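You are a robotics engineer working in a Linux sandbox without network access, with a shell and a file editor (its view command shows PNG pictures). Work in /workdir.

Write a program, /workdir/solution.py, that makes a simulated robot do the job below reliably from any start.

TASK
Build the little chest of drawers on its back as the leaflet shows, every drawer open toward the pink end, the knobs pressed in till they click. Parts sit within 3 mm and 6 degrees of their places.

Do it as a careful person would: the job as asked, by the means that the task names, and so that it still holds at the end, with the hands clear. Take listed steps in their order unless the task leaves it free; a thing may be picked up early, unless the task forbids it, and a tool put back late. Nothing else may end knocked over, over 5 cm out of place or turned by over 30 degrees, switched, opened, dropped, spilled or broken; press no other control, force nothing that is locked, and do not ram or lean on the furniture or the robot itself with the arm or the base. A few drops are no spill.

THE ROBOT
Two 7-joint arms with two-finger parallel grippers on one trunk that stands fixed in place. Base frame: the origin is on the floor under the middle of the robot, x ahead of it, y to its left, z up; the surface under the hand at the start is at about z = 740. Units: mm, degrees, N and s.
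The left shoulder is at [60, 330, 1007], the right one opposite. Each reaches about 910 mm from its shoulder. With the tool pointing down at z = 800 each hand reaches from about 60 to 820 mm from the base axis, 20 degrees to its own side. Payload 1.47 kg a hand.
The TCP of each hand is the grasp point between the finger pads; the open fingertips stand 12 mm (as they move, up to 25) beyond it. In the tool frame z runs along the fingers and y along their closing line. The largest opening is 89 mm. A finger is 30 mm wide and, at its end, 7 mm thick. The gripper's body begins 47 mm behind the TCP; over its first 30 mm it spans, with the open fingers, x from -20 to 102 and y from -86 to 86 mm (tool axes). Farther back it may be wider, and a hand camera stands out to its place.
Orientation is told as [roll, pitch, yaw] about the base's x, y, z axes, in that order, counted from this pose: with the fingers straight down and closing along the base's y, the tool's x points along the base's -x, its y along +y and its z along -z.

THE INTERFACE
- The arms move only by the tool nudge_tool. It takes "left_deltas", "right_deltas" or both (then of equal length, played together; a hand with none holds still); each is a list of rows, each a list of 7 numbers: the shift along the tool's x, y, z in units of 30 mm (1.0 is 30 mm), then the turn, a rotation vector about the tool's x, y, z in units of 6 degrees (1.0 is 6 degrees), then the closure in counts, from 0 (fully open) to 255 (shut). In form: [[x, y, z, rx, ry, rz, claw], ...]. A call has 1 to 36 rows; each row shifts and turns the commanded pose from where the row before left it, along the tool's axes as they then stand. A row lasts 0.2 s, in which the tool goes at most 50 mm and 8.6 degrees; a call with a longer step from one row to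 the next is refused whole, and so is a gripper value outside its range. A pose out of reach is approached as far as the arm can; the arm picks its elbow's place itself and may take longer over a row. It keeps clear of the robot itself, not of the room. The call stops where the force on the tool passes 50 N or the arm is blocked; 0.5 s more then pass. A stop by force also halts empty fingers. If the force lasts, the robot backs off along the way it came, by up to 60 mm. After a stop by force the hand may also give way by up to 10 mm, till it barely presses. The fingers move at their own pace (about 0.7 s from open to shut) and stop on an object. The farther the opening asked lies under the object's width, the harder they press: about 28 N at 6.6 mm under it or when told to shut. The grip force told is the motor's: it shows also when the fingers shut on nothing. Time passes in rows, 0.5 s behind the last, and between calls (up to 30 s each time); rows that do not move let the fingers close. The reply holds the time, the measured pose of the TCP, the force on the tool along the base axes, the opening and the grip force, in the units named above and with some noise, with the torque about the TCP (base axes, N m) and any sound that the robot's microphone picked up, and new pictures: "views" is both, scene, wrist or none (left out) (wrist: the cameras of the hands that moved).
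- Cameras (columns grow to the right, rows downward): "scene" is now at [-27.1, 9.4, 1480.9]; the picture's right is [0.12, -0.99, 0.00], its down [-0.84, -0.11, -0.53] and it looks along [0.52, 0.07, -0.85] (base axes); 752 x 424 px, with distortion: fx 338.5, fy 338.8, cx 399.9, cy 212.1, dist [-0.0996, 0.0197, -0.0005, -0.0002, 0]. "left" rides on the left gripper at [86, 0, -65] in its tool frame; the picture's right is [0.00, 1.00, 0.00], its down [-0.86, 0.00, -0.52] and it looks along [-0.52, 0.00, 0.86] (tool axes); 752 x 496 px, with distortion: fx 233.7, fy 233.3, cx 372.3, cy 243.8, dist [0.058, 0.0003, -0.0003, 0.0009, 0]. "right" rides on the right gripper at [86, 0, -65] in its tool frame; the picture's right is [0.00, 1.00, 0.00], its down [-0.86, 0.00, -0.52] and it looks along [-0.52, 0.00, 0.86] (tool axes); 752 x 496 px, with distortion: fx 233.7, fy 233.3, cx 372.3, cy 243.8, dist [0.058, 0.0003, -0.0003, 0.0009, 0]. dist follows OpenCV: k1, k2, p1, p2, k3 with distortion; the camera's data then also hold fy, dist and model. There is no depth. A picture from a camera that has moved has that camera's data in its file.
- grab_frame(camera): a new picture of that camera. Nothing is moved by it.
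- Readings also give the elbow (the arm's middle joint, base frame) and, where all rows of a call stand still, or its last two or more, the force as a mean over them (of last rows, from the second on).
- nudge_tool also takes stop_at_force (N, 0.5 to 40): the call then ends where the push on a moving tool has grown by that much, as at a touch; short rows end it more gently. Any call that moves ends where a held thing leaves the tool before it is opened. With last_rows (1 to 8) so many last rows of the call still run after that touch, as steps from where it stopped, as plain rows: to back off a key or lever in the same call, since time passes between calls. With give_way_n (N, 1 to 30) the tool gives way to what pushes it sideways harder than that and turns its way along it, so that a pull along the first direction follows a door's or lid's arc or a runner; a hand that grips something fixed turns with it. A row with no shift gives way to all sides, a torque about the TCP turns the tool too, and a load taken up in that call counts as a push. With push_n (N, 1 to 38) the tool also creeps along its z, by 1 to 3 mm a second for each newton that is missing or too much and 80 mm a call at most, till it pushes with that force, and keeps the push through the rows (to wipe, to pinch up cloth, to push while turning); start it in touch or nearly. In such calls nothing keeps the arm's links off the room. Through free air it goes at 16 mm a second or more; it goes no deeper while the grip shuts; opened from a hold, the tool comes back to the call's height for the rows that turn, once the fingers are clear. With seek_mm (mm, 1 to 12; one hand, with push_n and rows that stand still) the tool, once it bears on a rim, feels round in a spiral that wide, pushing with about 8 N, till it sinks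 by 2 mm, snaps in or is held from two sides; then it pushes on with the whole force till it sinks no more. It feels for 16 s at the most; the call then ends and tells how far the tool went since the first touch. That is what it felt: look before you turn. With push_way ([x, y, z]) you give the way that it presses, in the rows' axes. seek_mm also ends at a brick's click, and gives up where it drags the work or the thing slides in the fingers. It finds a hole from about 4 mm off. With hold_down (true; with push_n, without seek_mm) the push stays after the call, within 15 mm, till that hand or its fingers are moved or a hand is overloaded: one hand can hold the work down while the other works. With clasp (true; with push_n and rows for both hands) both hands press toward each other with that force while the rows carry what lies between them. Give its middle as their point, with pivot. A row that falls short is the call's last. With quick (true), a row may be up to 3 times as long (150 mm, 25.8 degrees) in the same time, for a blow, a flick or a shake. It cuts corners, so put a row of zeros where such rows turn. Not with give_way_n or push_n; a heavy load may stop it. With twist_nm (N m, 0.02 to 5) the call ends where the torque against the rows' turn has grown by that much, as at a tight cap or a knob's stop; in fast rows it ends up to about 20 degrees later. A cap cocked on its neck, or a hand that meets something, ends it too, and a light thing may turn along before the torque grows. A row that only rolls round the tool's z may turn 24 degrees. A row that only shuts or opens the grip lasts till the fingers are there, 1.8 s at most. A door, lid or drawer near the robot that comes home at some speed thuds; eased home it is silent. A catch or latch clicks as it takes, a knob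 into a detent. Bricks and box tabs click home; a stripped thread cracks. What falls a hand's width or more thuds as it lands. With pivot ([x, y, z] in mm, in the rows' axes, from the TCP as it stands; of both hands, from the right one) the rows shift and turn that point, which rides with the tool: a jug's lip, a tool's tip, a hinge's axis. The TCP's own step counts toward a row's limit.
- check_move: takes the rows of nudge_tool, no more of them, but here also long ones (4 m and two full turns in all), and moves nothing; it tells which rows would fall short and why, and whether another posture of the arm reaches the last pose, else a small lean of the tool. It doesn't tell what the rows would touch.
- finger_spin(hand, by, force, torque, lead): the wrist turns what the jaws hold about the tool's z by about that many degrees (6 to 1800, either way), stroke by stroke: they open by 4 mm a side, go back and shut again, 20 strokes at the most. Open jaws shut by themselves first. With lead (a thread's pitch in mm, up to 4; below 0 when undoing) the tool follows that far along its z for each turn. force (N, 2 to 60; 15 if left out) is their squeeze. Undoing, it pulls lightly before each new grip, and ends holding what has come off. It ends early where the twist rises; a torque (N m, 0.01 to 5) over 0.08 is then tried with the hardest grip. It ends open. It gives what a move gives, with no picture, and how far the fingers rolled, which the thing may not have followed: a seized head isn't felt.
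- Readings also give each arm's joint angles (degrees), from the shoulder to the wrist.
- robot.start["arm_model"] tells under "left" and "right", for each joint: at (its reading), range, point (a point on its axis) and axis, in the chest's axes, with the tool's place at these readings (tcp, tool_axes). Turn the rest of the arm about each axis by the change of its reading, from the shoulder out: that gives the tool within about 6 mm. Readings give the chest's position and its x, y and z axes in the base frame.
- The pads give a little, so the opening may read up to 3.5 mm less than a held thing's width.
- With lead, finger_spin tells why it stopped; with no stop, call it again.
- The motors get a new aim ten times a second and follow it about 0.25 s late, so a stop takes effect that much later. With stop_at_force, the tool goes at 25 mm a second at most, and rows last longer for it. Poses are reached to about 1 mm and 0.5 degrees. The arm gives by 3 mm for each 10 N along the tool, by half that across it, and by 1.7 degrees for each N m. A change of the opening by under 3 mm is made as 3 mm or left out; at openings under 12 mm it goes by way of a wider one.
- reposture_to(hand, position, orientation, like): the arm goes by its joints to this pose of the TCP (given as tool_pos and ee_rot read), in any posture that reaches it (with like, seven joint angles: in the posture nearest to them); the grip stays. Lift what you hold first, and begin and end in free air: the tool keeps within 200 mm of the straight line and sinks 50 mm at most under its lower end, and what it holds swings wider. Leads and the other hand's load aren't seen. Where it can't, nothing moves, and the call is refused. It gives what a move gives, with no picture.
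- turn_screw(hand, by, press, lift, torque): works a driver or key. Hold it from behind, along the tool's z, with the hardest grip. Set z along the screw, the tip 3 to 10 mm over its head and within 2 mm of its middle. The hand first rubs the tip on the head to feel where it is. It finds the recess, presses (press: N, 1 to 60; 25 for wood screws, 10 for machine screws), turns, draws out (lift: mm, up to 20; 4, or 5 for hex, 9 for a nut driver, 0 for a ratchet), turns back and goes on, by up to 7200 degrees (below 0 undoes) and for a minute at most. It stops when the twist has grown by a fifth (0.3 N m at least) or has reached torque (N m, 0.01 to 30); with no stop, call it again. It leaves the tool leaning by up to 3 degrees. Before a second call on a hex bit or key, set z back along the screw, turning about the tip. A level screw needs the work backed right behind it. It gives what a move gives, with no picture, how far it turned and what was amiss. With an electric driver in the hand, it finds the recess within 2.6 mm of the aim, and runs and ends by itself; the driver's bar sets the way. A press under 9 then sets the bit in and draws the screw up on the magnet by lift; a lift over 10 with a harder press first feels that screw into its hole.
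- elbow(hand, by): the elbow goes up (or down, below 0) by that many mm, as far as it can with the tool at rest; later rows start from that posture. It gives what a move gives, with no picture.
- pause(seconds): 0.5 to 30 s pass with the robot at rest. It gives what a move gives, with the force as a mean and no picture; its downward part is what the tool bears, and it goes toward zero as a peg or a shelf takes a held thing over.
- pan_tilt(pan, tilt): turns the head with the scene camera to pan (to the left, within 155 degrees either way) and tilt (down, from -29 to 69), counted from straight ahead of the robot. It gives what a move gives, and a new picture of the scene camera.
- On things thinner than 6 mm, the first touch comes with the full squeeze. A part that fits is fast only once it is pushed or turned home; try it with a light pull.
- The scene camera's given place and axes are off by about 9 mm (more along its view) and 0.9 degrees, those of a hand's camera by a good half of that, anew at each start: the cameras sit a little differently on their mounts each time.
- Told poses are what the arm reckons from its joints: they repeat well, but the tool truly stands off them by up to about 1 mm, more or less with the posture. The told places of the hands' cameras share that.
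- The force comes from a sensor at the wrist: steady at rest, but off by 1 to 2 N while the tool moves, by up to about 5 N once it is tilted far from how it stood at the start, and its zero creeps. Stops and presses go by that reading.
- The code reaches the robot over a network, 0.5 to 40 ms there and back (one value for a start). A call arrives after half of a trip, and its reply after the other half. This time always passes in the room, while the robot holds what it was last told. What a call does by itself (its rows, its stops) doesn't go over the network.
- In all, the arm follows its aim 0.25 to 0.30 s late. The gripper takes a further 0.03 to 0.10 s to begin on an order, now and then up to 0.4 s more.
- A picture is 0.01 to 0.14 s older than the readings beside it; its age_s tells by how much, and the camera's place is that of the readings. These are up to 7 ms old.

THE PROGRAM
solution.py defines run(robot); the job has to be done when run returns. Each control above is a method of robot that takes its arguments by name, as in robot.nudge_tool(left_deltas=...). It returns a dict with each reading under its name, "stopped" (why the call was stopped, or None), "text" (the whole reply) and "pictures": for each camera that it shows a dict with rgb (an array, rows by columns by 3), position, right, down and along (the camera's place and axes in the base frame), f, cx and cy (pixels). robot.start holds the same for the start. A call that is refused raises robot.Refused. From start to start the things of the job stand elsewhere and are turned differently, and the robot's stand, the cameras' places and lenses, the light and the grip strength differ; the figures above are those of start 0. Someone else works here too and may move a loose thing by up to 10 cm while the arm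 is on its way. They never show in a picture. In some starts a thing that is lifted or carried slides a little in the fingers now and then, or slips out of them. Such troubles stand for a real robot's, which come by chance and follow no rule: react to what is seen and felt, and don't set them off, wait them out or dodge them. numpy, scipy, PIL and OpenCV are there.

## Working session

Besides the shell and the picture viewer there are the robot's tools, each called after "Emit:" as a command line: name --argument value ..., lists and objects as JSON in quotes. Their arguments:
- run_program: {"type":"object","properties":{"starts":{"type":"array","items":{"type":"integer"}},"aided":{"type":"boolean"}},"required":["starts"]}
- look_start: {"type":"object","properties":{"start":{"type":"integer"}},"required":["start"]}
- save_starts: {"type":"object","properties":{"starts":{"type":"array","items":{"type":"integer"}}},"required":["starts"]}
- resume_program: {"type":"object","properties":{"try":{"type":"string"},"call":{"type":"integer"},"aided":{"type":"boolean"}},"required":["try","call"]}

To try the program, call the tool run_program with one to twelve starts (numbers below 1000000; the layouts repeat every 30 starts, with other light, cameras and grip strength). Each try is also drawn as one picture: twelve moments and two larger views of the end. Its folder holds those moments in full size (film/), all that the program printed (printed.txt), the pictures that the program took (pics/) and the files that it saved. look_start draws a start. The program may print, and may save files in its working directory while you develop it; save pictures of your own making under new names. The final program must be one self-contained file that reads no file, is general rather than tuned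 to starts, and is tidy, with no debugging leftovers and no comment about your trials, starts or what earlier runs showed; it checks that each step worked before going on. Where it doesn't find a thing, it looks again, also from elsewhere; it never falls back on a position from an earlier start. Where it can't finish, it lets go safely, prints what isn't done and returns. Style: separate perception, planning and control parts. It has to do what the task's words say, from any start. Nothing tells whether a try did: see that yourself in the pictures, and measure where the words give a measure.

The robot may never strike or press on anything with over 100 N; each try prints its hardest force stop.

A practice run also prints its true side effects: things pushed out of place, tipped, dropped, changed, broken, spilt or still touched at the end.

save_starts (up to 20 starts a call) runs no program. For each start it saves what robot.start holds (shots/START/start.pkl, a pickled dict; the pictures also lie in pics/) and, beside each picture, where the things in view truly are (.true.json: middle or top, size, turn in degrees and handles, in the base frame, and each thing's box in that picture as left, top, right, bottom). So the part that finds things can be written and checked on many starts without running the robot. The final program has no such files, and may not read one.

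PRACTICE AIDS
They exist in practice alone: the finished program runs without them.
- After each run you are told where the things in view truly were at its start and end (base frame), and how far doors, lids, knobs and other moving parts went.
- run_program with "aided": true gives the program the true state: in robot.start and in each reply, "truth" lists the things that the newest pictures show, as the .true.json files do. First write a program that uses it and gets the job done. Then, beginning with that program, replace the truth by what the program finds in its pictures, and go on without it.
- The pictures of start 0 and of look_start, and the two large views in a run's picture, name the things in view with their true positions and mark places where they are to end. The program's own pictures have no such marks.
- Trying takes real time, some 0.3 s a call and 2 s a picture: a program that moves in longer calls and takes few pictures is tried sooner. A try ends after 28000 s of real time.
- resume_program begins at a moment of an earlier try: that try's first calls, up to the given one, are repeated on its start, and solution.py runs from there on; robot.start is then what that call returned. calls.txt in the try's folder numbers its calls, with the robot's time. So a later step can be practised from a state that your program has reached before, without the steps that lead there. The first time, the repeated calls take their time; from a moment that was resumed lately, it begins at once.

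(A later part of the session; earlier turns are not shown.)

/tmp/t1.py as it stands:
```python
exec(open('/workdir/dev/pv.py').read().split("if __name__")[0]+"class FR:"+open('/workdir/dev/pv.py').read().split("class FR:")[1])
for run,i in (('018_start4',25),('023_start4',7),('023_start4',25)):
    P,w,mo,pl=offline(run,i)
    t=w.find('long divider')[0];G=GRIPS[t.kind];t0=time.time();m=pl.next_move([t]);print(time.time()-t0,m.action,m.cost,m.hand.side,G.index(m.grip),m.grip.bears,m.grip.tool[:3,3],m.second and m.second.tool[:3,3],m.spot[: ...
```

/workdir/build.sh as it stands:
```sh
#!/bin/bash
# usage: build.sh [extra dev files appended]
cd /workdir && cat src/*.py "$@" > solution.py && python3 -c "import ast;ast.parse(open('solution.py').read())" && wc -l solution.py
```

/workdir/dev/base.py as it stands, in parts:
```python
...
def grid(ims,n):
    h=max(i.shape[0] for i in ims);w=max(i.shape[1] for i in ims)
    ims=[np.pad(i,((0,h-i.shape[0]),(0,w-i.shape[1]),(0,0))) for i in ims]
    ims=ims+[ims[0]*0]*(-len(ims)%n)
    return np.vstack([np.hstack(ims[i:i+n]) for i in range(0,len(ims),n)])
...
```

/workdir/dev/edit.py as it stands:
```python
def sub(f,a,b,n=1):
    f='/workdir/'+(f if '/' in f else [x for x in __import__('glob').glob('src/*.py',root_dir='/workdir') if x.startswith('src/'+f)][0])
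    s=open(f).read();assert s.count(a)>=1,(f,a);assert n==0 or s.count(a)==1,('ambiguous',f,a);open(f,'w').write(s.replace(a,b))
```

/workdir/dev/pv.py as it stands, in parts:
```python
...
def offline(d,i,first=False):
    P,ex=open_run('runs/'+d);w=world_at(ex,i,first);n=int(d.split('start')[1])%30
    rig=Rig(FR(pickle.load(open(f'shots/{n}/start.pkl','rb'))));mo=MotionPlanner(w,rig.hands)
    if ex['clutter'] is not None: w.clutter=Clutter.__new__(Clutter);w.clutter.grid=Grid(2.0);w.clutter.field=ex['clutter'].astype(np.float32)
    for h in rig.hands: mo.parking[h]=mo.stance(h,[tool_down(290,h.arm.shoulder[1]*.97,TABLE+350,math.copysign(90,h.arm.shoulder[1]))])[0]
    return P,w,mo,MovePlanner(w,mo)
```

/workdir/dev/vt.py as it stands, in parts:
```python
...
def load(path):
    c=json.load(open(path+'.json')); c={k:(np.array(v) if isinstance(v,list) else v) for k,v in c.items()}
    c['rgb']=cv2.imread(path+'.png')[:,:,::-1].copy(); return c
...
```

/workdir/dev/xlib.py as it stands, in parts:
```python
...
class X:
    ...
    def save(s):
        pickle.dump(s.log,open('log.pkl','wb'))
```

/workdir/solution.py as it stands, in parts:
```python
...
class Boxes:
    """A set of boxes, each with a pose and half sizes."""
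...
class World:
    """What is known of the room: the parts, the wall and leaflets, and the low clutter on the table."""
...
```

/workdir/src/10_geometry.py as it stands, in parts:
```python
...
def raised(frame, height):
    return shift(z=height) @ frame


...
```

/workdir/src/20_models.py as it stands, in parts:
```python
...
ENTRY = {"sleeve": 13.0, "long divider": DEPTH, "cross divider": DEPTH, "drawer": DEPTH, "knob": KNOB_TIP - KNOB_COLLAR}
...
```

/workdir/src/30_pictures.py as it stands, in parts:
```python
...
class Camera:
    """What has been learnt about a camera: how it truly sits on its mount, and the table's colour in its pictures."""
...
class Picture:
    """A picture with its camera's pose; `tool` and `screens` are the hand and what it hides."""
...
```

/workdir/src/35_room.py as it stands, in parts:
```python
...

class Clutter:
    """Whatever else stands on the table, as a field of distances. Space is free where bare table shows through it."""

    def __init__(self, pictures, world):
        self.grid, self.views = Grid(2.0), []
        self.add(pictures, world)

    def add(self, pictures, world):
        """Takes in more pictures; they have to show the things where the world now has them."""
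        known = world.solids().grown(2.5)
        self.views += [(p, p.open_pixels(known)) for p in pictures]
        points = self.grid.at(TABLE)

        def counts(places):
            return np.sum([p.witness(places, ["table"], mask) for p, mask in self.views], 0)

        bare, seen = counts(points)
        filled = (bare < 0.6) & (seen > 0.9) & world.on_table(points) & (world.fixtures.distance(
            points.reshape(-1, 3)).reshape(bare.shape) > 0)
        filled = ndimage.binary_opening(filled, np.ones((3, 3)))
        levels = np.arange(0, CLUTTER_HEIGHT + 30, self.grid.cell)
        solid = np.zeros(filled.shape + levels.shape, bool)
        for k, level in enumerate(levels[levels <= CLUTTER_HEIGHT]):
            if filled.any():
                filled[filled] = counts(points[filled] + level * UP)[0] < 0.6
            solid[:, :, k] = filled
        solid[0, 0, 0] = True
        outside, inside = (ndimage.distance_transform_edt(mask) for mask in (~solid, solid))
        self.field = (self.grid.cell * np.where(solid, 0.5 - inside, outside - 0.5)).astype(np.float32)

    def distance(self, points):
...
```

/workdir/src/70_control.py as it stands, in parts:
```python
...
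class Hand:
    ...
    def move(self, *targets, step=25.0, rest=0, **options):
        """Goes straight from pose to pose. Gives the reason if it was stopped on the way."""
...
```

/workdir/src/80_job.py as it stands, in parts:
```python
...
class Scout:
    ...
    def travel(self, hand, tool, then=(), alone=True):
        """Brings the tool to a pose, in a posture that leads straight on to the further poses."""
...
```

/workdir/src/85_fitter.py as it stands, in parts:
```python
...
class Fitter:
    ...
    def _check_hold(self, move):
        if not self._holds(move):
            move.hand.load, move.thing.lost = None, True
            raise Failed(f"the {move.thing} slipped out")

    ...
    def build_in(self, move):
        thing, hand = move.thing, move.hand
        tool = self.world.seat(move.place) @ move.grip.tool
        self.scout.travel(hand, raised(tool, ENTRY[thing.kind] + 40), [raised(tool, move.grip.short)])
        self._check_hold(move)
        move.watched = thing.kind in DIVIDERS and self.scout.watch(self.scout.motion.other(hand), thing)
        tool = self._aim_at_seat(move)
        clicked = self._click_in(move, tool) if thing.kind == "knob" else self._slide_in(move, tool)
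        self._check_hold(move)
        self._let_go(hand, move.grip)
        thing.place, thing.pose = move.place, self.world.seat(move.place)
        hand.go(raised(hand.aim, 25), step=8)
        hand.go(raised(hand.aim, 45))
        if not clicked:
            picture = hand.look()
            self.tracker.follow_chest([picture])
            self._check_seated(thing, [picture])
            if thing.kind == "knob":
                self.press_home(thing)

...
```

```bash
cd /workdir && cat > /tmp/m.py <<'E'
exec(open('/tmp/t1.py').read().split('\n')[0])
import resource,time,sys
t=time.time()
P,w,mo,pl=offline('046_start29',27)
print(time.time()-t,resource.getrusage(0).ru_maxrss/1e3,'MB')
np.save('/tmp/f%s.npy'%sys.argv[1],w.clutter.field)
E
./build.sh; python3 /tmp/m.py 0; cat > /tmp/e.py <<'E'
exec(open('/workdir/dev/edit.py').read())
sub('35','''        solid[0, 0, 0] = True
        outside, inside = (ndimage.distance_transform_edt(mask) for mask in (~solid, solid))
        self.field = (self.grid.cell * np.where(solid, 0.5 - inside, outside - 0.5)).astype(np.float32)
''','''        self.field = self.grid.cell * np.where(solid, 0.5 - distances_to(~solid), distances_to(solid) - 0.5)
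''')
sub('35','''class Clutter:
''','''def distances_to(mask):
    """For each cell of a stack of layers: how many cells away the nearest set one is."""
    squares, layers = np.full(mask.shape, 1e6, np.float32), np.arange(mask.shape[2], dtype=np.float32)
    for k in np.flatnonzero(mask.any((0, 1))):
        level = cv2.distanceTransform((~mask[:, :, k]).astype(np.uint8), cv2.DIST_L2, cv2.DIST_MASK_PRECISE)
        np.minimum(squares, level[:, :, None] ** 2 + (layers - layers[k]) ** 2, out=squares)
    return np.sqrt(squares)


class Clutter:
''')
E
python3 /tmp/e.py; ./build.sh; python3 /tmp/m.py 1; python3 -c "
import numpy as np
a,b=np.load('/tmp/f0.npy'),np.load('/tmp/f1.npy');print(b.dtype,np.abs(a-b)[100:,150:][a[100:,150:]<100].max())"; sed -n 120,200p dev/x_log.py; cat dev/x_common.py | head -40
```

```text
2833 solution.py
0.2716991901397705 199.48 MB
2840 solution.py
0.1418592929840088 199.852 MB
float32 0.0
_stage0=Job._stage
def _stage1(self,kind):
    if 'RESUME' in globals() and not self.world.loose(kind) and not _state.get('began'): return True
    _state['began']=True
    return _stage0(self,kind) and kind!=globals().get('STOP_AFTER')
Job._stage=_stage1
_run=run
def run(robot):
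    try: _run(robot)
    except Exception: note(_tb.format_exc());print('EXC',_tb.format_exc()[-300:])
    finally:
        w=_state['job'].world;note('END',[str(t) for t in w.things if t.place is None])
        pickle.dump(dict(states=STATES,views=plain_views(_state['job']),extent=w.extent,fixtures=(w.fixtures.frames,w.fixtures.halves)),open('state.pkl','wb'))
        dump_log(dict(snap=SNAP,extent=w.extent,fixtures=(w.fixtures.frames,w.fixtures.halves),clutter=None if w.clutter is None else w.clutter.field.astype(np.float16)))

import pickle
np.set_printoptions(suppress=True,precision=2,linewidth=200)
KINDS={'gold chest back':'back','blue chest sleeve':'sleeve','two-slot divider':'long divider','one-slot divider':'cross divider','drawer knob':'knob'}
def truth_things(items):
    out=[]
    for t in items:
        c=np.array(t['centre'],float);n=t['name']
        if n=='drawer knob':
            a=rotation((0,0,t['yaw']))[:,0];F=pose(c-6.5*a,np.array([UP,np.cross(-a,UP),-a]).T);out.append(Thing('knob',F))
        elif n in KINDS or n.endswith('little drawer'):
            k=KINDS.get(n,'drawer');out.append(Thing(k,flat_pose(c[0],c[1],c[2]-t['size'][2]/2,t['yaw']),n.split()[0] if k=='drawer' else None))
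    return out
def truth_world(items):
    w=World();w.things=[];seen=set()
    for t in truth_things(items):
        key=tuple(np.round(t.middle))
        if key not in seen: seen.add(key);w.things.append(t)
    l=w.find('long divider');x0,y0=l[0].pose[:2,3] if l else (489,300)
    w.fixtures=Boxes.spanning((-400,1400,y0+180,y0+400,0,2500),(x0+39,x0+79,y0-520,y0-302,740,752))+Boxes.spanning((0,200,-203,203,0,290)).moved(shift(x0+130,y0-142,740)@turn(y=25))
    return w
def travel(pl,h,target,also=()):
    q,c=pl.stance(h,[target,*also],h.opening,h.cargo)
    if q is None: print('no stance',h.side,target[:3,3]);return False
    r=pl.route(h,q)
    if r is None: print('no route');return False
    t0=h.rig.readings['time_s']
    for k,j in enumerate(r):
        s=h.reposture(j,target if k==len(r)-1 else None)
        if s or np.abs(h.joints-j).max()>4: print('  rep',s,j,h.joints-j)
    print(h.side,'at',target[:3,3],'q',np.round(q),'cost %.1f'%c,'n',len(r),'dt %.1f'%(h.rig.readings['time_s']-t0))
    return True
def err(h,T=None):
    T=h.aim if T is None else T
    return np.r_[h.tool[:3,3]-T[:3,3],rotation_vector(h.tool[:3,:3]@T[:3,:3].T)]
LOG=[]
_init=Picture.__init__
def _logged(self,data,camera,tool=None,screens=None):
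    _init(self,data,camera,tool,screens);self.index=len(LOG)
    LOG.append(dict(position=np.array(data['position']),tool=tool,screens=(self.screens.frames,self.screens.halves),correction=camera.correction.copy()))
```

```bash
cd /workdir && cat > /tmp/m.py <<'E'
import sys,resource,time,pickle
exec(open(sys.argv[2]).read().split('\nimport pickle')[0])
S=pickle.load(open('runs/046_start29/state.pkl','rb'));R=S['states'][27]
w=World()
for t,(k,c,F,pl,lost) in zip(w.things,R['things']): t.pose,t.place,t.lost=F,pl,lost
w.extent=S['extent'];w.fixtures=Boxes(*S['fixtures'])
cams={k:Camera() for k in R['cams']}
for k,c in cams.items(): c.correction,c.table_colour=R['cams'][k]
P=[Picture(d,cams[k]) for d,k,m in S['views'][:10]]
print(resource.getrusage(0).ru_maxrss/1e3,'MB');t=time.time()
c=Clutter(P,w)
print(time.time()-t,resource.getrusage(0).ru_maxrss/1e3,'MB')
np.save('/tmp/f%s.npy'%sys.argv[1],c.field)
E
python3 /tmp/m.py 0 runs/046_start29/solution.py; python3 /tmp/m.py 1 solution.py;python3 -c "
import numpy as np
a,b=np.load('/tmp/f0.npy'),np.load('/tmp/f1.npy');print(b.dtype,np.abs(a-b)[100:,150:][a[100:,150:]<100].max())"; cat src/30_pictures.py
```

```text
247.62 MB
3.3553013801574707 849.74 MB
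247.864 MB
1.8778584003448486 409.696 MB
float32 7.6293945e-06

# ======================================================================================
# Perception: pictures, and fitting the edges of a model to them
# ======================================================================================


def sample(image, pixels):
    """The image's values at fractional pixels."""
    flat = np.ascontiguousarray(pixels, np.float32).reshape(-1, 2)
    padded = np.zeros((-(-len(flat) // 1024) * 1024 or 1024, 2), np.float32)
    padded[:len(flat)] = flat
    values = cv2.remap(image, padded.reshape(-1, 1024, 2), None, cv2.INTER_LINEAR, borderMode=cv2.BORDER_REPLICATE)
    return values.reshape(len(padded), -1)[:len(flat)].reshape(pixels.shape[:-1] + image.shape[2:])


# Each paint is a line of hues (log red/green, log blue/green, counted from the table's), with a tolerance
# and the least brightness (log, counted from the table's).
PAINTS = {
    "table": ((0.0, 0.0), (0.0, 0.01), 0.06, -1.6),
    "pink": ((0.5, 0.2), (0.8, 0.27), 0.09, -2.0),
    "white": ((0.17, 0.11), (0.26, 0.11), 0.05, -0.8),
    "teal": ((-0.3, 0.13), (-1.2, 0.22), 0.1, -2.2),
    "blue": ((0.05, 0.35), (-0.2, 0.9), 0.12, -2.2),
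    "board": ((0.23, 0.0), (0.32, -0.07), 0.055, -1.4),
    "gold": ((0.34, -0.26), (0.52, -0.8), 0.08, -1.4),
    "wood": ((0.40, -0.11), (0.56, -0.42), 0.08, -2.0),
    "brass": ((0.22, -0.45), (0.62, -1.9), 0.19, -2.2),
    "mirroring brass": ((-0.25, -0.62), (0.85, -0.58), 0.17, -2.2),
    "glinting brass": ((0.21, -0.08), (0.33, -0.45), 0.08, 0.3),
}


class Camera:
    """What has been learnt about a camera: how it truly sits on its mount, and the table's colour in its pictures."""

    def __init__(self):
        self.correction = np.eye(4)
        self.table_colour = np.log([100.0, 120.0, 101.0])

    def balance(self, logs):
        """Takes the table's colour from a picture that shows enough of it."""
        logs = logs[::4, ::4].reshape(-1, 3)
        hues = logs[:, ::2] - logs[:, 1:2]
        green = (np.abs(hues.sum(1) + 0.36) < 0.15) & (np.abs(hues[:, 0] - hues[:, 1]) < 0.45) & (logs[:, 1] > 3.7)
        if green.mean() > 0.08:
            hue = np.median(hues[green], 0)
            green &= np.linalg.norm(hues - hue, axis=1) < 0.07
            self.table_colour = np.median(logs[green, 1]) + np.insert(np.median(hues[green], 0), 1, 0)


class Picture:
    """A picture with its camera's pose; `tool` and `screens` are the hand and what it hides."""

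    def __init__(self, data, camera, tool=None, screens=None):
        self.rgb = np.asarray(data["rgb"])
        self.camera, self.tool, self.screens = camera, tool, screens or Boxes()
        self.told = rigid(pose(data["position"], np.array([data["right"], data["down"], data["along"]]).T))
        self.focal = np.array([data["f"], data.get("fy", data["f"])], float)
        self.centre = np.array([data["cx"], data["cy"]], float)
        self.dist = np.array(data.get("dist", np.zeros(5)), float)
        self.smooth = cv2.GaussianBlur(self.rgb.astype(np.float32), (0, 0), 0.6)
        logs = np.log(self.smooth + 2)
        camera.balance(logs)
        logs -= camera.table_colour.astype(np.float32)
        self.hues, self.brightness = logs[..., ::2] - logs[..., 1:2], logs.max(2)
        self._tensors, self._robot = {}, None

    @property
    def frame(self):
        return self.told @ self.camera.correction

    @property
    def eye(self):
        return self.frame[:3, 3]

    def project(self, points, frame=None):
        frame = self.frame if frame is None else frame
        local = (np.asarray(points, float) - frame[:3, 3]) @ frame[:3, :3]
        depth = np.maximum(local[..., 2], 1e-3)
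        x, y = np.clip(local[..., 0] / depth, -2.5, 2.5), np.clip(local[..., 1] / depth, -2.5, 2.5)
        k1, k2, p1, p2, k3 = self.dist
        r2 = x * x + y * y
        radial = 1 + r2 * (k1 + r2 * (k2 + r2 * k3))
        bent = np.stack([x * radial + 2 * p1 * x * y + p2 * (r2 + 2 * x * x),
                         y * radial + p1 * (r2 + 2 * y * y) + 2 * p2 * x * y], -1)
        return bent * self.focal + self.centre

    def rays(self, pixels):
        matrix = np.array([[self.focal[0], 0, self.centre[0]], [0, self.focal[1], self.centre[1]], [0, 0, 1]])
        criteria = (cv2.TERM_CRITERIA_COUNT, 25, 0)
        flat = cv2.undistortPointsIter(np.asarray(pixels, float).reshape(-1, 1, 2), matrix, self.dist, None, None,
                                       criteria).reshape(-1, 2)
        return unit(np.c_[flat, np.ones(len(flat))] @ self.frame[:3, :3].T)

    def on_level(self, pixels, height):
        """Where the rays through these pixels meet a level plane."""
        rays = self.rays(pixels)
        return self.eye + rays * ((height - self.eye[2]) / np.minimum(rays[:, 2], -1e-3))[:, None]

    def inside(self, pixels, margin=4):
        height, width = self.rgb.shape[:2]
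        return ((pixels > margin) & (pixels < np.array([width, height]) - 1 - margin)).all(-1)

    def shows(self, points, screens=None):
        """Whether each point is in the picture and hidden neither by the hand nor by the screens."""
        ahead = (points - self.eye) @ self.frame[:3, 2] > 10
        seen = ahead & self.inside(self.project(points))
        for boxes in (self.screens, screens):
            if boxes is not None and seen.any():
                seen[seen] = boxes.reach(self.eye, points[seen]) >= 1
        return seen

    def cover(self, boxes):
        """A mask of the pixels that these boxes fill."""
        mask = np.zeros(self.rgb.shape[:2], np.uint8)
        lattice = np.array(list(itertools.product(np.linspace(-1, 1, 6), repeat=3)))
        for frame, half in zip(boxes.frames, boxes.halves):
            points = apply(frame, lattice * half)
            local = apply(inverse(self.frame), points)
            points = points[local[:, 2] > 0.3 * np.abs(local[:, :2]).max(1) + 2]
            if len(points):
                cv2.fillConvexPoly(mask, cv2.convexHull(np.round(self.project(points)).astype(np.int32)), 1)
        return mask

    def open_pixels(self, boxes):
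        """A mask of the pixels that neither the robot nor these boxes fill."""
        if self._robot is None or self._robot[0] is not self.camera.correction:
            self._robot = self.camera.correction, cv2.dilate(self.cover(self.screens), np.ones((7, 7)))
        mask = (1 - (self._robot[1] | self.cover(boxes))).astype(np.float32)
        mask[[0, 1, -2, -1]] = mask[:, [0, 1, -2, -1]] = 0
        return mask

    def witness(self, points, paints, open_pixels):
        """For each point: how surely the picture has one of the paints there, and whether it is in open view."""
        pixels = self.project(points)
        seen = sample(open_pixels, pixels) * ((points - self.eye) @ self.frame[:3, 2] > 10)
        return self.painted(pixels, paints) * seen, seen

    def painted(self, pixels, paints):
        """How surely each pixel shows one of the paints, from 0 to 1."""
        hues, brightness = sample(self.hues, pixels), sample(self.brightness, pixels)
        result = np.zeros(brightness.shape)
        for paint in paints:
            start, end, tolerance, darkest = PAINTS[paint]
            way, offset = np.subtract(end, start), hues - start
            distance = np.linalg.norm(offset - np.clip(offset @ way / (way @ way), 0, 1)[..., None] * way, axis=-1)
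            result = np.maximum(result, np.clip(np.minimum(3 - 2 * distance / tolerance,
                                                           (brightness - darkest) * 4), 0, 1))
        return result

    def edge_strength(self, pixels, normals, blur=0.0):
        """How plainly an edge across each normal shows at the pixels, or within about `blur` of them; from 0 to 1."""
        if blur not in self._tensors:
            gx, gy = (cv2.Sobel(self.smooth, cv2.CV_32F, dx, 1 - dx, scale=1 / 8) for dx in (1, 0))
            tensor = np.dstack([(gx * gx).sum(2), (gx * gy).sum(2), (gy * gy).sum(2)])
            self._tensors[blur] = cv2.GaussianBlur(tensor, (0, 0), blur) * math.hypot(1, blur) if blur else tensor
        xx, xy, yy = np.moveaxis(sample(self._tensors[blur], pixels), -1, 0)
        nx, ny = normals[..., 0], normals[..., 1]
        across = np.maximum(xx * nx * nx + 2 * xy * nx * ny + yy * ny * ny, 0)
        strength = np.maximum(np.sqrt(across) - np.sqrt(np.maximum(xx + yy - across, 0)), 0)
        return strength / (strength + 8)


class Outline:
    """The edge points of a shape that one picture shows, and where they were found in it."""

    def __init__(self, picture, shape, frame, screens=None):
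        self.picture = picture
        points, tangents = shape.points, shape.tangents
        blocks = shape.boxes.grown(-0.2).moved(frame)
        seen = picture.shows(apply(frame, points), blocks + screens if screens else blocks)
        points, tangents = points[seen], tangents[seen]
        along = picture.project(apply(frame, points + tangents)) - picture.project(apply(frame, points))
        scale = picture.focal[0] / np.linalg.norm(apply(frame, points) - picture.eye, axis=1)
        clear = np.linalg.norm(along, axis=1) > 0.25 * scale
        self.points, self.along = points[clear], unit(along[clear])
        self.normals = self.along[:, ::-1] * (1, -1)
        self.found = self.weights = np.zeros(len(self.points))

    def strength(self, frames):
        """The summed edge strength for each of many poses."""
        return self.picture.edge_strength(self.picture.project(apply_each(frames, self.points)), self.normals).sum(1)

    def match(self, frame, reach):
        """Looks for the edges within `reach` pixels across the model's edges."""
        if not len(self.points):
            return self
        pixels = self.picture.project(apply(frame, self.points))
        steps = np.arange(-reach - 1, reach + 1.01, 0.5)
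        grid = (pixels[:, None, None] + steps[:, None, None] * self.normals[:, None, None]
                + np.array([-1.5, -0.5, 0.5, 1.5])[:, None] * self.along[:, None, None])
        profile = sample(self.picture.smooth, grid).mean(2)
        slope = np.linalg.norm(profile[:, 2:] - profile[:, :-2], axis=2)
        middle = slope[:, 1:-1]
        peaks = (middle >= slope[:, :-2]) & (middle >= slope[:, 2:])
        merit = peaks * np.sqrt(middle) * np.exp(-0.5 * (steps[2:-2] / (0.7 * reach)) ** 2)
        rows, best = np.arange(len(pixels)), merit.argmax(1)
        before, top, after = (slope[rows, best + k] for k in range(3))
        offset = steps[best + 2] + 0.25 * np.clip((after - before) / np.maximum(2 * top - before - after, 1e-6), -1, 1)
        self.found = (pixels * self.normals).sum(1) + offset
        self.weights = peaks[rows, best] * np.clip((top - 2.5) / 8, 0, 1)
        return self

    def errors(self, frame, camera_frame=None):
        """How many pixels each model edge lies off the edge found."""
        return (self.picture.project(apply(frame, self.points), camera_frame) * self.normals).sum(1) - self.found


def minimise(errors, weights, spread, start=None, rounds=4, tolerance=0.5):
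    """Robust least squares on pixel errors; `spread` is how far each unknown may be from zero."""
    spread = np.asarray(spread, float)
    values = np.zeros(len(spread)) if start is None else np.array(start, float)
    free = np.flatnonzero(spread > 0)
    base = errors(values)
    slopes = np.stack([(errors(values + 0.01 * np.eye(len(values))[k]) - base) / 0.01 for k in free], 1)
    step = np.zeros(len(free))
    for _ in range(rounds):
        trust = weights / (1 + ((base + slopes @ step) / tolerance) ** 2)
        normal = slopes.T @ (slopes * trust[:, None]) + np.diag(spread[free] ** -2.0)
        step = -np.linalg.solve(normal, slopes.T @ (trust * base) + values[free] / spread[free] ** 2)
    values[free] += step
    return values


def search_pose(pictures, shape, frame, pivot, ranges, screens=None):
    """The pose with the plainest edges among offsets in the pivot's axes; ranges: {axis: (half span, step)}."""
    outlines = [Outline(p, shape, frame, screens) for p in pictures]
    ticks = [np.arange(-ranges[k][0], ranges[k][0] + 1e-6, ranges[k][1]) if k in ranges else [0.0] for k in range(6)]
    frames = pivot @ twists(np.array(list(itertools.product(*ticks)))) @ inverse(pivot) @ frame
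    batches = np.array_split(frames, len(frames) // 500 + 1)
    merit = sum(np.concatenate([o.strength(b) for b in batches]) for o in outlines if len(o.points))
    return frames[np.argmax(merit)] if np.ndim(merit) else frame


def fit_pose(pictures, shape, frame, pivot, spread, screens=None, prior=None):
    """Refines a pose on the edges, by offsets in the pivot's axes. Gives it with the share of the edges that agree."""
    local = inverse(pivot) @ (frame if prior is None else prior)
    offset = inverse(pivot) @ frame @ inverse(local)
    values = np.r_[offset[:3, 3], rotation_vector(offset)]
    for reach in (2.5, 1.5, 1.5):
        outlines = [Outline(p, shape, frame, screens).match(frame, reach) for p in pictures]
        if sum(len(o.points) for o in outlines) < 12:
            return frame, 0.0
        weights = np.concatenate([o.weights for o in outlines])

        def errors(v, outlines=outlines):
            return np.concatenate([o.errors(pivot @ twist(v) @ local) for o in outlines])

        values = minimise(errors, weights, spread, values)
        frame = pivot @ twist(values) @ local
    return frame, float(np.mean((np.abs(errors(values)) < 0.8) & (weights > 0.15)))
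```

```bash
cd /workdir && cat > /tmp/e.py <<'E'
exec(open('/workdir/dev/edit.py').read())
sub('85','''        self.scout.travel(hand, raised(tool, ENTRY[thing.kind] + 40), [raised(tool, move.grip.short)])
        self._check_hold(move)
''','''        try:
            self.scout.travel(hand, raised(tool, ENTRY[thing.kind] + 40), [raised(tool, move.grip.short)])
        except Failed:
            thing.missed.append(move.grip)
            raise
        self._check_hold(move)
''')
E
python3 /tmp/e.py; cat src/00_head.py src/10_geometry.py src/20_models.py src/25_world.py
```

```text
"""Builds the six-drawer chest on its back, as its leaflet shows.

Lengths are in mm and angles in degrees. Poses are 4 x 4 matrices in the robot's base frame.
The file has five parts: geometry, the models of the parts and the robot, perception, planning,
and control, which ends with the job itself.
"""
import contextlib
import functools
import itertools
import math
import re

import cv2
import numpy as np
from scipy import ndimage, stats
from scipy.spatial.transform import Rotation


# ======================================================================================
# Geometry
# ======================================================================================

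UP = np.array([0.0, 0.0, 1.0])
QUARTER_TURNS = Rotation.create_group("O").as_matrix().round()     # the 24 ways to turn a cube into itself


def unit(v):
    v = np.asarray(v, float)
    return v / np.maximum(np.linalg.norm(v, axis=-1, keepdims=True), 1e-12)


def wrap(angle, period=360.0):
    return (angle + period / 2) % period - period / 2


def rotation(vector):
    """The matrix of a rotation vector given in degrees."""
    return cv2.Rodrigues(np.radians(np.asarray(vector, float)))[0]


def rotation_vector(matrix):
    return Rotation.from_matrix(matrix[:3, :3]).as_rotvec(degrees=True)


def pose(position=(0, 0, 0), axes=None):
    result = np.eye(4)
    result[:3, 3] = position
    if axes is not None:
        result[:3, :3] = axes
    return result


def shift(x=0.0, y=0.0, z=0.0):
    return pose((x, y, z))


def turn(x=0.0, y=0.0, z=0.0):
    return pose(axes=rotation((x, y, z)))


def flat_pose(x, y, z, yaw):
    return pose((x, y, z), rotation((0, 0, yaw)))


def twist(values):
    """The pose of three shifts and a rotation vector."""
    return pose(values[:3], rotation(values[3:]))


def twists(rows):
    frames = np.tile(np.eye(4), (len(rows), 1, 1))
    frames[:, :3, 3], frames[:, :3, :3] = rows[:, :3], Rotation.from_rotvec(rows[:, 3:], degrees=True).as_matrix()
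    return frames


def inverse(frame):
    return pose(-frame[:3, :3].T @ frame[:3, 3], frame[:3, :3].T)


def rigid(frame):
    """The pose with its axes at right angles again, as rounding errors grow in chains of products."""
    left, _, right = np.linalg.svd(frame[:3, :3])
    return pose(frame[:3, 3], left @ right)


def apply(frame, points):
    return np.asarray(points, float) @ frame[:3, :3].T + frame[:3, 3]


def apply_each(frames, points):
    """The points under each of many poses, indexed [pose, point]."""
    return points @ frames[:, :3, :3].transpose(0, 2, 1) + frames[:, None, :3, 3]


def raised(frame, height):
    return shift(z=height) @ frame


def yaw_of(frame):
    return math.degrees(math.atan2(frame[1, 0], frame[0, 0]))


def roll_pitch_yaw(axes):
    """The turns about the base's x, y and z that make up a rotation, also where the pitch is a quarter turn."""
    yaw, pitch = yaw_of(axes), math.degrees(math.atan2(-axes[2, 0], math.hypot(*axes[:2, 0])))
    return rotation_vector(rotation((0, -pitch, 0)) @ rotation((0, 0, -yaw)) @ axes)[0], pitch, yaw


def gap(a, b):
    """Distance and angle between two poses."""
    return np.linalg.norm(a[:3, 3] - b[:3, 3]), np.linalg.norm(rotation_vector(a[:3, :3].T @ b[:3, :3]))


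class Boxes:
    """A set of boxes, each with a pose and half sizes."""

    def __init__(self, frames=(), halves=()):
        self.frames = np.array(frames, float).reshape(-1, 4, 4)
        self.halves = np.array(halves, float).reshape(-1, 3)

    @staticmethod
    def spanning(*spans):
        """Upright boxes, each given as (x0, x1, y0, y1, z0, z1)."""
        limits = np.array(spans, float).reshape(-1, 3, 2)
        return Boxes([pose(c) for c in limits.mean(2)], np.abs(limits[:, :, 1] - limits[:, :, 0]) / 2)

    def __add__(self, other):
        return Boxes(np.concatenate([self.frames, other.frames]), np.concatenate([self.halves, other.halves]))

    def moved(self, frame):
        return Boxes(frame @ self.frames, self.halves)

    def grown(self, margin):
        return Boxes(self.frames, np.maximum(self.halves + margin, 0.01))

    def corners(self):
        signs = np.array(list(itertools.product((-1, 1), repeat=3)))
        return np.array([apply(frame, signs * half) for frame, half in zip(self.frames, self.halves)])

    def _local(self, points):
        return (points[None] - self.frames[:, None, :3, 3]) @ self.frames[:, :3, :3]

    def distance(self, points):
        """The distance of each point from the nearest box; below zero inside one."""
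        if not len(self.frames):
            return np.full(len(points), np.inf)
        excess = np.abs(self._local(points)) - self.halves[:, None]
        return (np.linalg.norm(np.maximum(excess, 0), axis=2) + np.minimum(excess.max(2), 0)).min(0)

    def reach(self, eye, points):
        """After what share of the way from the eye to each point the line meets a box; infinite if it meets none."""
        if not len(self.frames):
            return np.full(len(points), np.inf)
        start = self._local(eye[None])
        way = self._local(points) - start
        way[np.abs(way) < 1e-9] = 1e-9
        a, b = (-self.halves[:, None] - start) / way, (self.halves[:, None] - start) / way
        enter, leave = np.minimum(a, b).max(2), np.maximum(a, b).min(2)
        return np.where((enter < leave) & (enter > 0), enter, np.inf).min(0)

    def surface(self, spacing):
        """Points on the faces of the boxes."""
        points = []
        for frame, half in zip(self.frames, self.halves):
            ticks = [np.linspace(-h, h, int(math.ceil(2 * h / spacing)) + 1) for h in half]
            grid = np.stack(np.meshgrid(*ticks, indexing="ij"), -1).reshape(-1, 3)
            points.append(apply(frame, grid[(np.abs(grid) > half - 1e-6).any(1)]))
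        return np.concatenate(points)

# ======================================================================================
# Models: the parts of the kit, the gripper and the arm
# ======================================================================================

TABLE = 740.0            # height of the work surface
DEPTH = 60.0             # height of the sleeve, the dividers and the drawers
FLOOR = 3.0              # thickness of the back's floor
RACK_FLOOR = 6.0         # the dividers stand this far over the table in their rack
RACK_PITCH = 36.5        # and this far apart
COLUMN, ROW = 29.5, 43.0  # the cells' middles lie at +-COLUMN, and at 0 and +-ROW
ROWS = {"pink": -ROW, "white": 0.0, "teal": ROW}    # drawers open toward -y, the pink end

# A knob as (height, radius) pairs, from the head's top to the peg's tip; the head's middle is at 0.
KNOB_PROFILE = np.array([(4.5, 6.0), (3.5, 7.0), (-4.5, 7.0), (-6.3, 3.2), (-9.5, 3.2), (-9.5, 5.3), (-11.5, 5.3),
                         (-11.5, 2.1), (-16.7, 2.1), (-17.5, 1.4)])
KNOB_RADIUS, KNOB_TOP, KNOB_COLLAR, KNOB_TIP = 7.0, 4.5, 11.5, 17.5

KIT = [("back", None, 1), ("sleeve", None, 1), ("drawer", "pink", 2), ("drawer", "teal", 2), ("drawer", "white", 2),
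       ("long divider", None, 1), ("cross divider", None, 2), ("knob", None, 6), ("rack", None, 1), ("strip", None, 1)]
# The kinds of part in the leaflet's order, and how high over its seat each is when it first meets the chest
ENTRY = {"sleeve": 13.0, "long divider": DEPTH, "cross divider": DEPTH, "drawer": DEPTH, "knob": KNOB_TIP - KNOB_COLLAR}


def loop(a, b, z):
    corners = [(a, b, z), (-a, b, z), (-a, -b, z), (a, -b, z)]
    return list(zip(corners, corners[1:] + corners[:1]))


def posts(a, b, z0, z1):
    return [((i * a, j * b, z0), (i * a, j * b, z1)) for i in (1, -1) for j in (1, -1)]


def wire_box(a, b, z0, z1):
    return loop(a, b, z0) + loop(a, b, z1) + posts(a, b, z0, z1)


def walls(a, b, inner_a, inner_b, z0, z1):
    return Boxes.spanning((inner_a, a, -b, b, z0, z1), (-a, -inner_a, -b, b, z0, z1),
                          (-a, a, inner_b, b, z0, z1), (-a, a, -b, -inner_b, z0, z1))


class Shape:
    """A part's solid as boxes, its straight edges as points with directions, and convex pieces for its silhouette.

    `skin` holds points on its surface, and `core` points within its pieces."""

    def __init__(self, boxes, lines, spacing=3.0, coarseness=12.0, pieces=None):
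        self.boxes = boxes
        self.skin = boxes.surface(coarseness)
        self.hull = Boxes.spanning(np.c_[self.skin.min(0), self.skin.max(0)].ravel())
        self.middle, self.half = self.hull.frames[0, :3, 3], self.hull.halves[0]
        self.pieces = self.hull.corners() if pieces is None else pieces
        shares = 0.5 + 0.45 * np.cos(np.outer(np.arange(1, 41), (0.8192, 0.671, 0.5497)) % 1 * math.pi)
        self.core = np.array([low + share * (high - low) for share, low, high in zip(
            shares, itertools.cycle(self.pieces.min(1)), itertools.cycle(self.pieces.max(1)))])
        self.points, self.tangents = np.zeros((0, 3)), np.zeros((0, 3))
        for start, end in np.array(lines, float).reshape(-1, 2, 3):
            length, way = np.linalg.norm(end - start), unit(end - start)
            count = max(1, int((length - 3) / spacing))
            steps = 1.5 + (np.arange(count) + 0.5) / count * (length - 3)
            self.points = np.vstack([self.points, start + steps[:, None] * way])
            self.tangents = np.vstack([self.tangents, np.tile(way, (count, 1))])


def back_shape():
    boxes = walls(65.9, 71.5, 63.1, 68.7, 0, 16) + Boxes.spanning((-65.9, 65.9, -71.5, 71.5, 0, FLOOR))
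    return Shape(boxes, wire_box(65.9, 71.5, 0, 16) + loop(63.1, 68.7, 16) + loop(63.1, 68.7, FLOOR))


def sleeve_shape():
    """A blue wall, lined with panels; the gaps between the panels are the grooves."""
    boxes, lines = walls(62.45, 68, 59.45, 65, 0, DEPTH), wire_box(62.45, 68, 0, DEPTH)
    for side in (1, -1):
        panels = [(side * 59.45, side * 57.6, a, b) for a, b in ((-65, -23.6), (-19.4, 19.4), (23.6, 65))]
        panels += [(a, b, side * 65, side * 63.15) for a, b in ((-57.6, -2.1), (2.1, 57.6))]
        for x0, x1, y0, y1 in panels:
            boxes += Boxes.spanning((x0, x1, y0, y1, 0, DEPTH))
            lengthwise = abs(y1 - y0) > abs(x1 - x0)
            outer, inner = (((x0, y0), (x0, y1)), ((x1, y0), (x1, y1))) if lengthwise else \
                (((x0, y0), (x1, y0)), ((x0, y1), (x1, y1)))
            lines += [[(*p, z) for p in ends] for ends, z in ((outer, DEPTH), (inner, DEPTH), (inner, 0))]
            lines += [((*p, 0), (*p, DEPTH)) for p in inner if min(abs(p[0]), abs(p[1])) < 30]
    return Shape(boxes, lines, pieces=walls(62.45, 68, 57.6, 63.15, 0, DEPTH).corners())


def divider_shape(length, slots, slot_span):
    """A board along x with slots at the given places, each over the given heights."""
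    half, (z0, z1) = length / 2, slot_span
    cuts = [-half] + [s + d for s in slots for d in (-2.1, 2.1)] + [half]
    open_z, shut_z = (DEPTH, 0) if z1 == DEPTH else (0, DEPTH)
    boxes = Boxes.spanning((-half, half, -1.5, 1.5, shut_z, z0 + z1 - open_z))
    lines = posts(half, 1.5, 0, DEPTH) + [((-half, y, shut_z), (half, y, shut_z)) for y in (-1.5, 1.5)]
    lines += [((x, -1.5, z), (x, 1.5, z)) for x in (-half, half) for z in (0, DEPTH)] * 4
    for a, b in zip(cuts[::2], cuts[1::2]):
        boxes += Boxes.spanning((a, b, -1.5, 1.5, z0, z1))
        lines += [((a, y, open_z), (b, y, open_z)) for y in (-1.5, 1.5)]
    lines += [((x, y, z0 + 3), (x, y, z1 - 3)) for x in cuts[1:-1] for y in (-1.5, 1.5)]
    return Shape(boxes, lines)


def drawer_shape():
    """A box that stands on its rear end, with its knob hole on top and its open side toward -y."""
    a, b, wall, front, bevel = 27.0, 19.0, 2.4, 4.0, 0.2
    boxes = Boxes.spanning((-a, a, -b, b, DEPTH - front, DEPTH), (-a, a, -b, b, 0, wall), (-a, a, b - wall, b, 0, DEPTH),
                           (-a, wall - a, -b, b, 0, DEPTH), (a - wall, a, -b, b, 0, DEPTH))
    mouth = [(a - wall, -b, wall), (a - wall, -b, DEPTH - front), (wall - a, -b, DEPTH - front), (wall - a, -b, wall)]
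    lines = wire_box(a - bevel, b - bevel, bevel, DEPTH - bevel) + list(zip(mouth, mouth[1:] + mouth[:1]))
    return Shape(boxes.grown(-bevel), lines, 2.0)


def knob_shape():
    angles = np.radians(np.arange(0, 360, 18))
    rings = [np.c_[r * np.cos(angles), r * np.sin(angles), np.full(len(angles), z)] for z, r in KNOB_PROFILE]
    boxes = Boxes.spanning((-7, 7, -7, 7, -4.5, 4.5), (-5, 5, -5, 5, -11.5, -4.5), (-2, 2, -2, 2, -17.5, -11.5))
    return Shape(boxes, [], coarseness=7.0, pieces=np.array([np.vstack(pair) for pair in zip(rings, rings[1:])]))


SHAPES = {
    "back": back_shape(),
    "sleeve": sleeve_shape(),
    "long divider": divider_shape(129, (-ROW / 2, ROW / 2), (DEPTH / 2, DEPTH)),
    "cross divider": divider_shape(118, (0,), (0, DEPTH / 2)),
    "drawer": drawer_shape(),
    "knob": knob_shape(),
    "rack": Shape(Boxes.spanning((-45, 45, -56.5, 56.5, 0, 20)), []),
    "strip": Shape(Boxes.spanning((-110, 110, -18, 18, 0, 12)), wire_box(110, 18, 0, 12)),
}

DIVIDERS = ("long divider", "cross divider")

WIDEST = 89.0


def fingertip(opening):
    """How far the fingertips stand beyond the TCP."""
    return float(np.interp(opening, (0, 14, 19, 33, 47, 68, 89), (24.2, 25, 25, 24.5, 23, 18.9, 12)))


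def finger_boxes(opening):
    """The pads, their brackets and their links, in the tool's axes."""
    tip, inner = fingertip(opening), opening / 2
    spans = [(-15, 15, inner, inner + 7, tip - 45, tip), (-8.5, 8.5, inner + 7, inner + 13, tip - 45, tip - 7),
             (-15, 15, inner, inner + 18, tip - 62, tip - 42), (-9, 9, inner + 8, 56 + 0.34 * opening, -95, tip - 62)]
    return Boxes.spanning(*[(x0, x1, s * y0, s * y1, z0, z1) for x0, x1, y0, y1, z0, z1 in spans for s in (1, -1)])


PALM = Boxes.spanning((-23, 23, -50, 50, -80, -47), (-38, 38, -52, 52, -180, -80), (-57, -30, -17, 17, -135, -73))
CAMERA_BODY = Boxes.spanning((70, 104, -18, 18, -106, -60), (35, 75, -6, 6, -125, -85))


@functools.lru_cache(maxsize=None)
def hand_shape(opening):
    """The whole hand at an opening in whole mm."""
    return Shape(finger_boxes(opening) + PALM + CAMERA_BODY, [], coarseness=16.0)


# Balls that cover the left arm: (joint that carries it, x, y and z from the shoulder with all joints at zero, radius)
ARM_BALLS = np.array([(2, 0, 0, 130, 64), (3, 10, 0, 220, 58), (3, 52, -12, 293, 56), (4, 52, 66, 293, 53),
                      (4, -22, 66, 335, 52), (4, -25, 15, 375, 54), (5, -25, 0, 440, 48), (5, -25, 15, 510, 50),
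                      (5, -25, 55, 570, 45), (5, -25, 55, 635, 46), (6, -25, -5, 635, 46), (6, -101, 0, 635, 54),
                      (6, -101, 0, 690, 44)], float)

# The robot's own stand: the arms' columns and the head's mast
STAND = Boxes.spanning((-10, 130, 260, 400, TABLE, 1080), (-10, 130, -400, -260, TABLE, 1080),
                       (-130, 30, -80, 80, TABLE, 1550))


class Arm:
    """Kinematics of a seven-joint arm with a spherical shoulder and an offset wrist."""

    def __init__(self, model, chest):
        self.limits = np.array(model["range"], float)
        self.limits[5, 0] = -4      # the wrist stays bent one way: the robot carries no load through to the other
        link, points, axes = np.eye(4), [], []
        for at, point, axis in zip(model["at"], np.array(model["point"]), unit(model["axis"])):
            points.append(apply(link, point))
            axes.append(link[:3, :3] @ axis)
            link = link @ pose(point) @ turn(*(-at * axis)) @ pose(-point)
        self.shoulder = apply(chest, points[0])
        self.balls = ARM_BALLS[:, 1:4] * (1, np.sign(self.shoulder[1]), 1)
        self.signs = np.sign([axis[2 - k % 2] for k, axis in enumerate(axes)])
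        self.points = (np.array(points) - points[0]) * (1, 0, 1)
        self.tool = pose((apply(link, model["tcp"]) - points[0]) * (1, 0, 1), np.diag([-1.0, -1.0, 1.0]))

    @staticmethod
    def _turns(axis, angles):
        return Rotation.from_euler(axis, np.reshape(angles, (-1, 1)), degrees=True).as_matrix()

    def links(self, joints):
        """For rows of joint angles: how each of the seven links is moved, indexed [link, row]."""
        angles = np.atleast_2d(joints) * self.signs
        link, result = np.tile(pose(self.shoulder), (len(angles), 1, 1)), []
        for k, point in enumerate(self.points):
            step = np.tile(np.eye(4), (len(angles), 1, 1))
            step[:, :3, :3] = self._turns("zy"[k % 2], angles[:, k])
            step[:, :3, 3] = point - step[:, :3, :3] @ point
            link = link @ step
            result.append(link)
        return np.array(result)

    def body(self, joints):
        """For rows of joint angles: the tool's poses and the middles of the arm's balls."""
        links = self.links(joints)
        carriers = links[ARM_BALLS[:, 0].astype(int) - 1]
        balls = np.einsum("bnij,bj->nbi", carriers[:, :, :3, :3], self.balls)
        return links[6] @ self.tool, balls + carriers[:, :, :3, 3].transpose(1, 0, 2)

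    def postures(self, tool, margin=8.0):
        """All joint angles that reach the pose, taken along the last joint's range."""
        last = np.arange(-170.0, 170.1, 1.0)
        hand = tool[:3, :3] @ self.tool[:3, :3].T @ self._turns("z", -last)
        elbow, forearm = self.points[3], self.points[5] - self.points[3]
        wrist = tool[:3, 3] - self.shoulder - hand @ (self.tool[:3, 3] - self.points[5])
        cosine = ((wrist ** 2).sum(1) - elbow @ elbow - forearm @ forearm) / (
            2 * np.linalg.norm(elbow) * np.linalg.norm(forearm))
        bend = np.degrees(np.arccos(np.clip(cosine, -1, 1)) + math.atan2(elbow[0], elbow[2])
                          - math.atan2(forearm[0], forearm[2]))
        bent = self._turns("y", bend)
        line, shaft = unit(elbow + bent @ forearm), bent[:, :, 2]
        lean = (line * shaft).sum(1, keepdims=True)
        aside = unit(shaft - lean * line)
        aim, hinge = unit(wrist), hand[:, :, 1]
        share = (aim * hinge).sum(1, keepdims=True)
        across = unit(hinge - share * aim)
        swing = -lean * share / np.sqrt(np.maximum((1 - lean ** 2) * (1 - share ** 2), 1e-12))
        usable = (np.abs(cosine) < 0.96) & (np.abs(swing[:, 0]) < 1)
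        found = []
        for side, flip in itertools.product((1, -1), (1, -1)):
            out = swing * across + side * np.sqrt(np.maximum(1 - swing ** 2, 0)) * np.cross(aim, across)
            upper = np.stack([aim, out, np.cross(aim, out)], 2) @ np.stack([line, aside, np.cross(line, aside)], 1)
            rest = (upper @ bent).transpose(0, 2, 1) @ hand
            angles = np.degrees([np.arctan2(flip * upper[:, 1, 2], flip * upper[:, 0, 2]),
                                 flip * np.arccos(np.clip(upper[:, 2, 2], -1, 1)),
                                 np.arctan2(flip * upper[:, 2, 1], -flip * upper[:, 2, 0]), np.radians(bend),
                                 np.arctan2(-rest[:, 0, 1], rest[:, 1, 1]),
                                 np.arctan2(-rest[:, 2, 0], rest[:, 2, 2]), np.radians(last)]).T
            found.append(angles[usable] * self.signs)
        found = np.concatenate(found)
        return found[((found > self.limits[:, 0] + margin) & (found < self.limits[:, 1] - margin)).all(1)]


class Thing:
    """A part of the kit. `place` is its pose in the back's axes once it is built in; `lost` if its pose is stale.

    `troubles` counts the steps with it that failed, and `missed` lists the grips that failed as it lies or is held."""

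    def __init__(self, kind, frame, colour=None, lost=False):
        self.kind, self.pose, self.colour, self.place = kind, frame, colour, None
        self.shape, self.lost, self.troubles, self.missed = SHAPES[kind], lost, 0, []

    def __str__(self):
        return f"{self.colour} {self.kind}" if self.kind == "drawer" else self.kind

    @property
    def middle(self):
        return apply(self.pose, self.shape.middle)

    @property
    def skin(self):
        return apply(self.pose, self.shape.skin)


class World:
    """What is known of the room: the parts, the wall and leaflets, and the low clutter on the table."""

    def __init__(self):
        self.things = [Thing(kind, np.eye(4), colour, lost=True) for kind, colour, count in KIT for _ in range(count)]
        self.find("back")[0].place = np.eye(4)
        self.rack = self.find("rack")[0]
        self.extent, self.fixtures, self.clutter = None, Boxes(), None

    def on_table(self, points, margin=0.0):
        x0, x1, y0, y1 = np.array(self.extent) + margin * np.array([1, -1, 1, -1])
        return (points[..., 0] > x0) & (points[..., 0] < x1) & (points[..., 1] > y0) & (points[..., 1] < y1)

    def find(self, kind):
        return [t for t in self.things if t.kind == kind]

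    def loose(self, *kinds):
        return [t for t in self.things if t.kind in kinds and t.place is None]

    @property
    def chest(self):
        """The back and all that is built into it."""
        return [t for t in self.things if t.place is not None]

    @property
    def base(self):
        """The part from which the chest's places are reckoned: the sleeve once it is in, until then the back."""
        return next(t for t in self.find("sleeve") + self.find("back") if t.place is not None)

    def seat(self, place):
        """The pose of a place of the chest."""
        return self.base.pose @ inverse(self.base.place) @ place

    def places_for(self, thing):
        """The free places of the chest that a part may take, in the back's axes."""
        if thing.kind == "drawer":
            places = [shift(x, ROWS[thing.colour], FLOOR) for x in (-COLUMN, COLUMN)]
        elif thing.kind == "knob":
            places = [shift(x, y, FLOOR + DEPTH + KNOB_COLLAR) @ turn(z=yaw)
                      for x in (-COLUMN, COLUMN) for y in ROWS.values() for yaw in range(0, 360, 15)]
        elif thing.kind == "cross divider":
            places = [flat_pose(0, y, FLOOR, yaw) for y in (-ROW / 2, ROW / 2) for yaw in (0, 180)]
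        else:
            places = [flat_pose(0, 0, FLOOR, yaw) for yaw in ((0, 180) if thing.kind == "sleeve" else (90, -90))]
        taken = [t.place for t in self.chest if t.kind == thing.kind]
        return [place for place in places if all(np.linalg.norm((place - other)[:2, 3]) > 10 for other in taken)]

    def place_reached(self, thing):
        """The free place that a loose part has sunk more than half way into; None if there is none."""
        for place in self.places_for(thing):
            offset = inverse(self.seat(place)) @ thing.pose
            if np.linalg.norm(offset[:2, 3]) < 3 and offset[2, 3] < 0.55 * ENTRY[thing.kind] and np.linalg.norm(
                    rotation_vector(offset)) < 8:
                return place
        return None

    def solids(self, skip=(), coarse=False, near=None, above=-math.inf):
        """The boxes of the things, or their hulls if `coarse`; only of those near a point and above a height."""
        boxes = Boxes()
        for thing in self.things:
            if thing not in skip and not thing.lost and (near is None or np.linalg.norm(thing.middle - near) < 260):
                hull = thing.shape.hull.moved(thing.pose)
                if thing.middle[2] + np.abs(thing.pose[2, :3]) @ thing.shape.half > above:
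                    boxes += hull if coarse else thing.shape.boxes.moved(thing.pose)
        return boxes

    def distance(self, points, solids, clutter=True):
        """How far each point is from the given solids, the fixtures and the clutter."""
        flat = points.reshape(-1, 3)
        result = (solids + self.fixtures).distance(flat)
        if clutter and self.clutter is not None:
            result = np.minimum(result, self.clutter.distance(flat))
        return result.reshape(points.shape[:-1])
```

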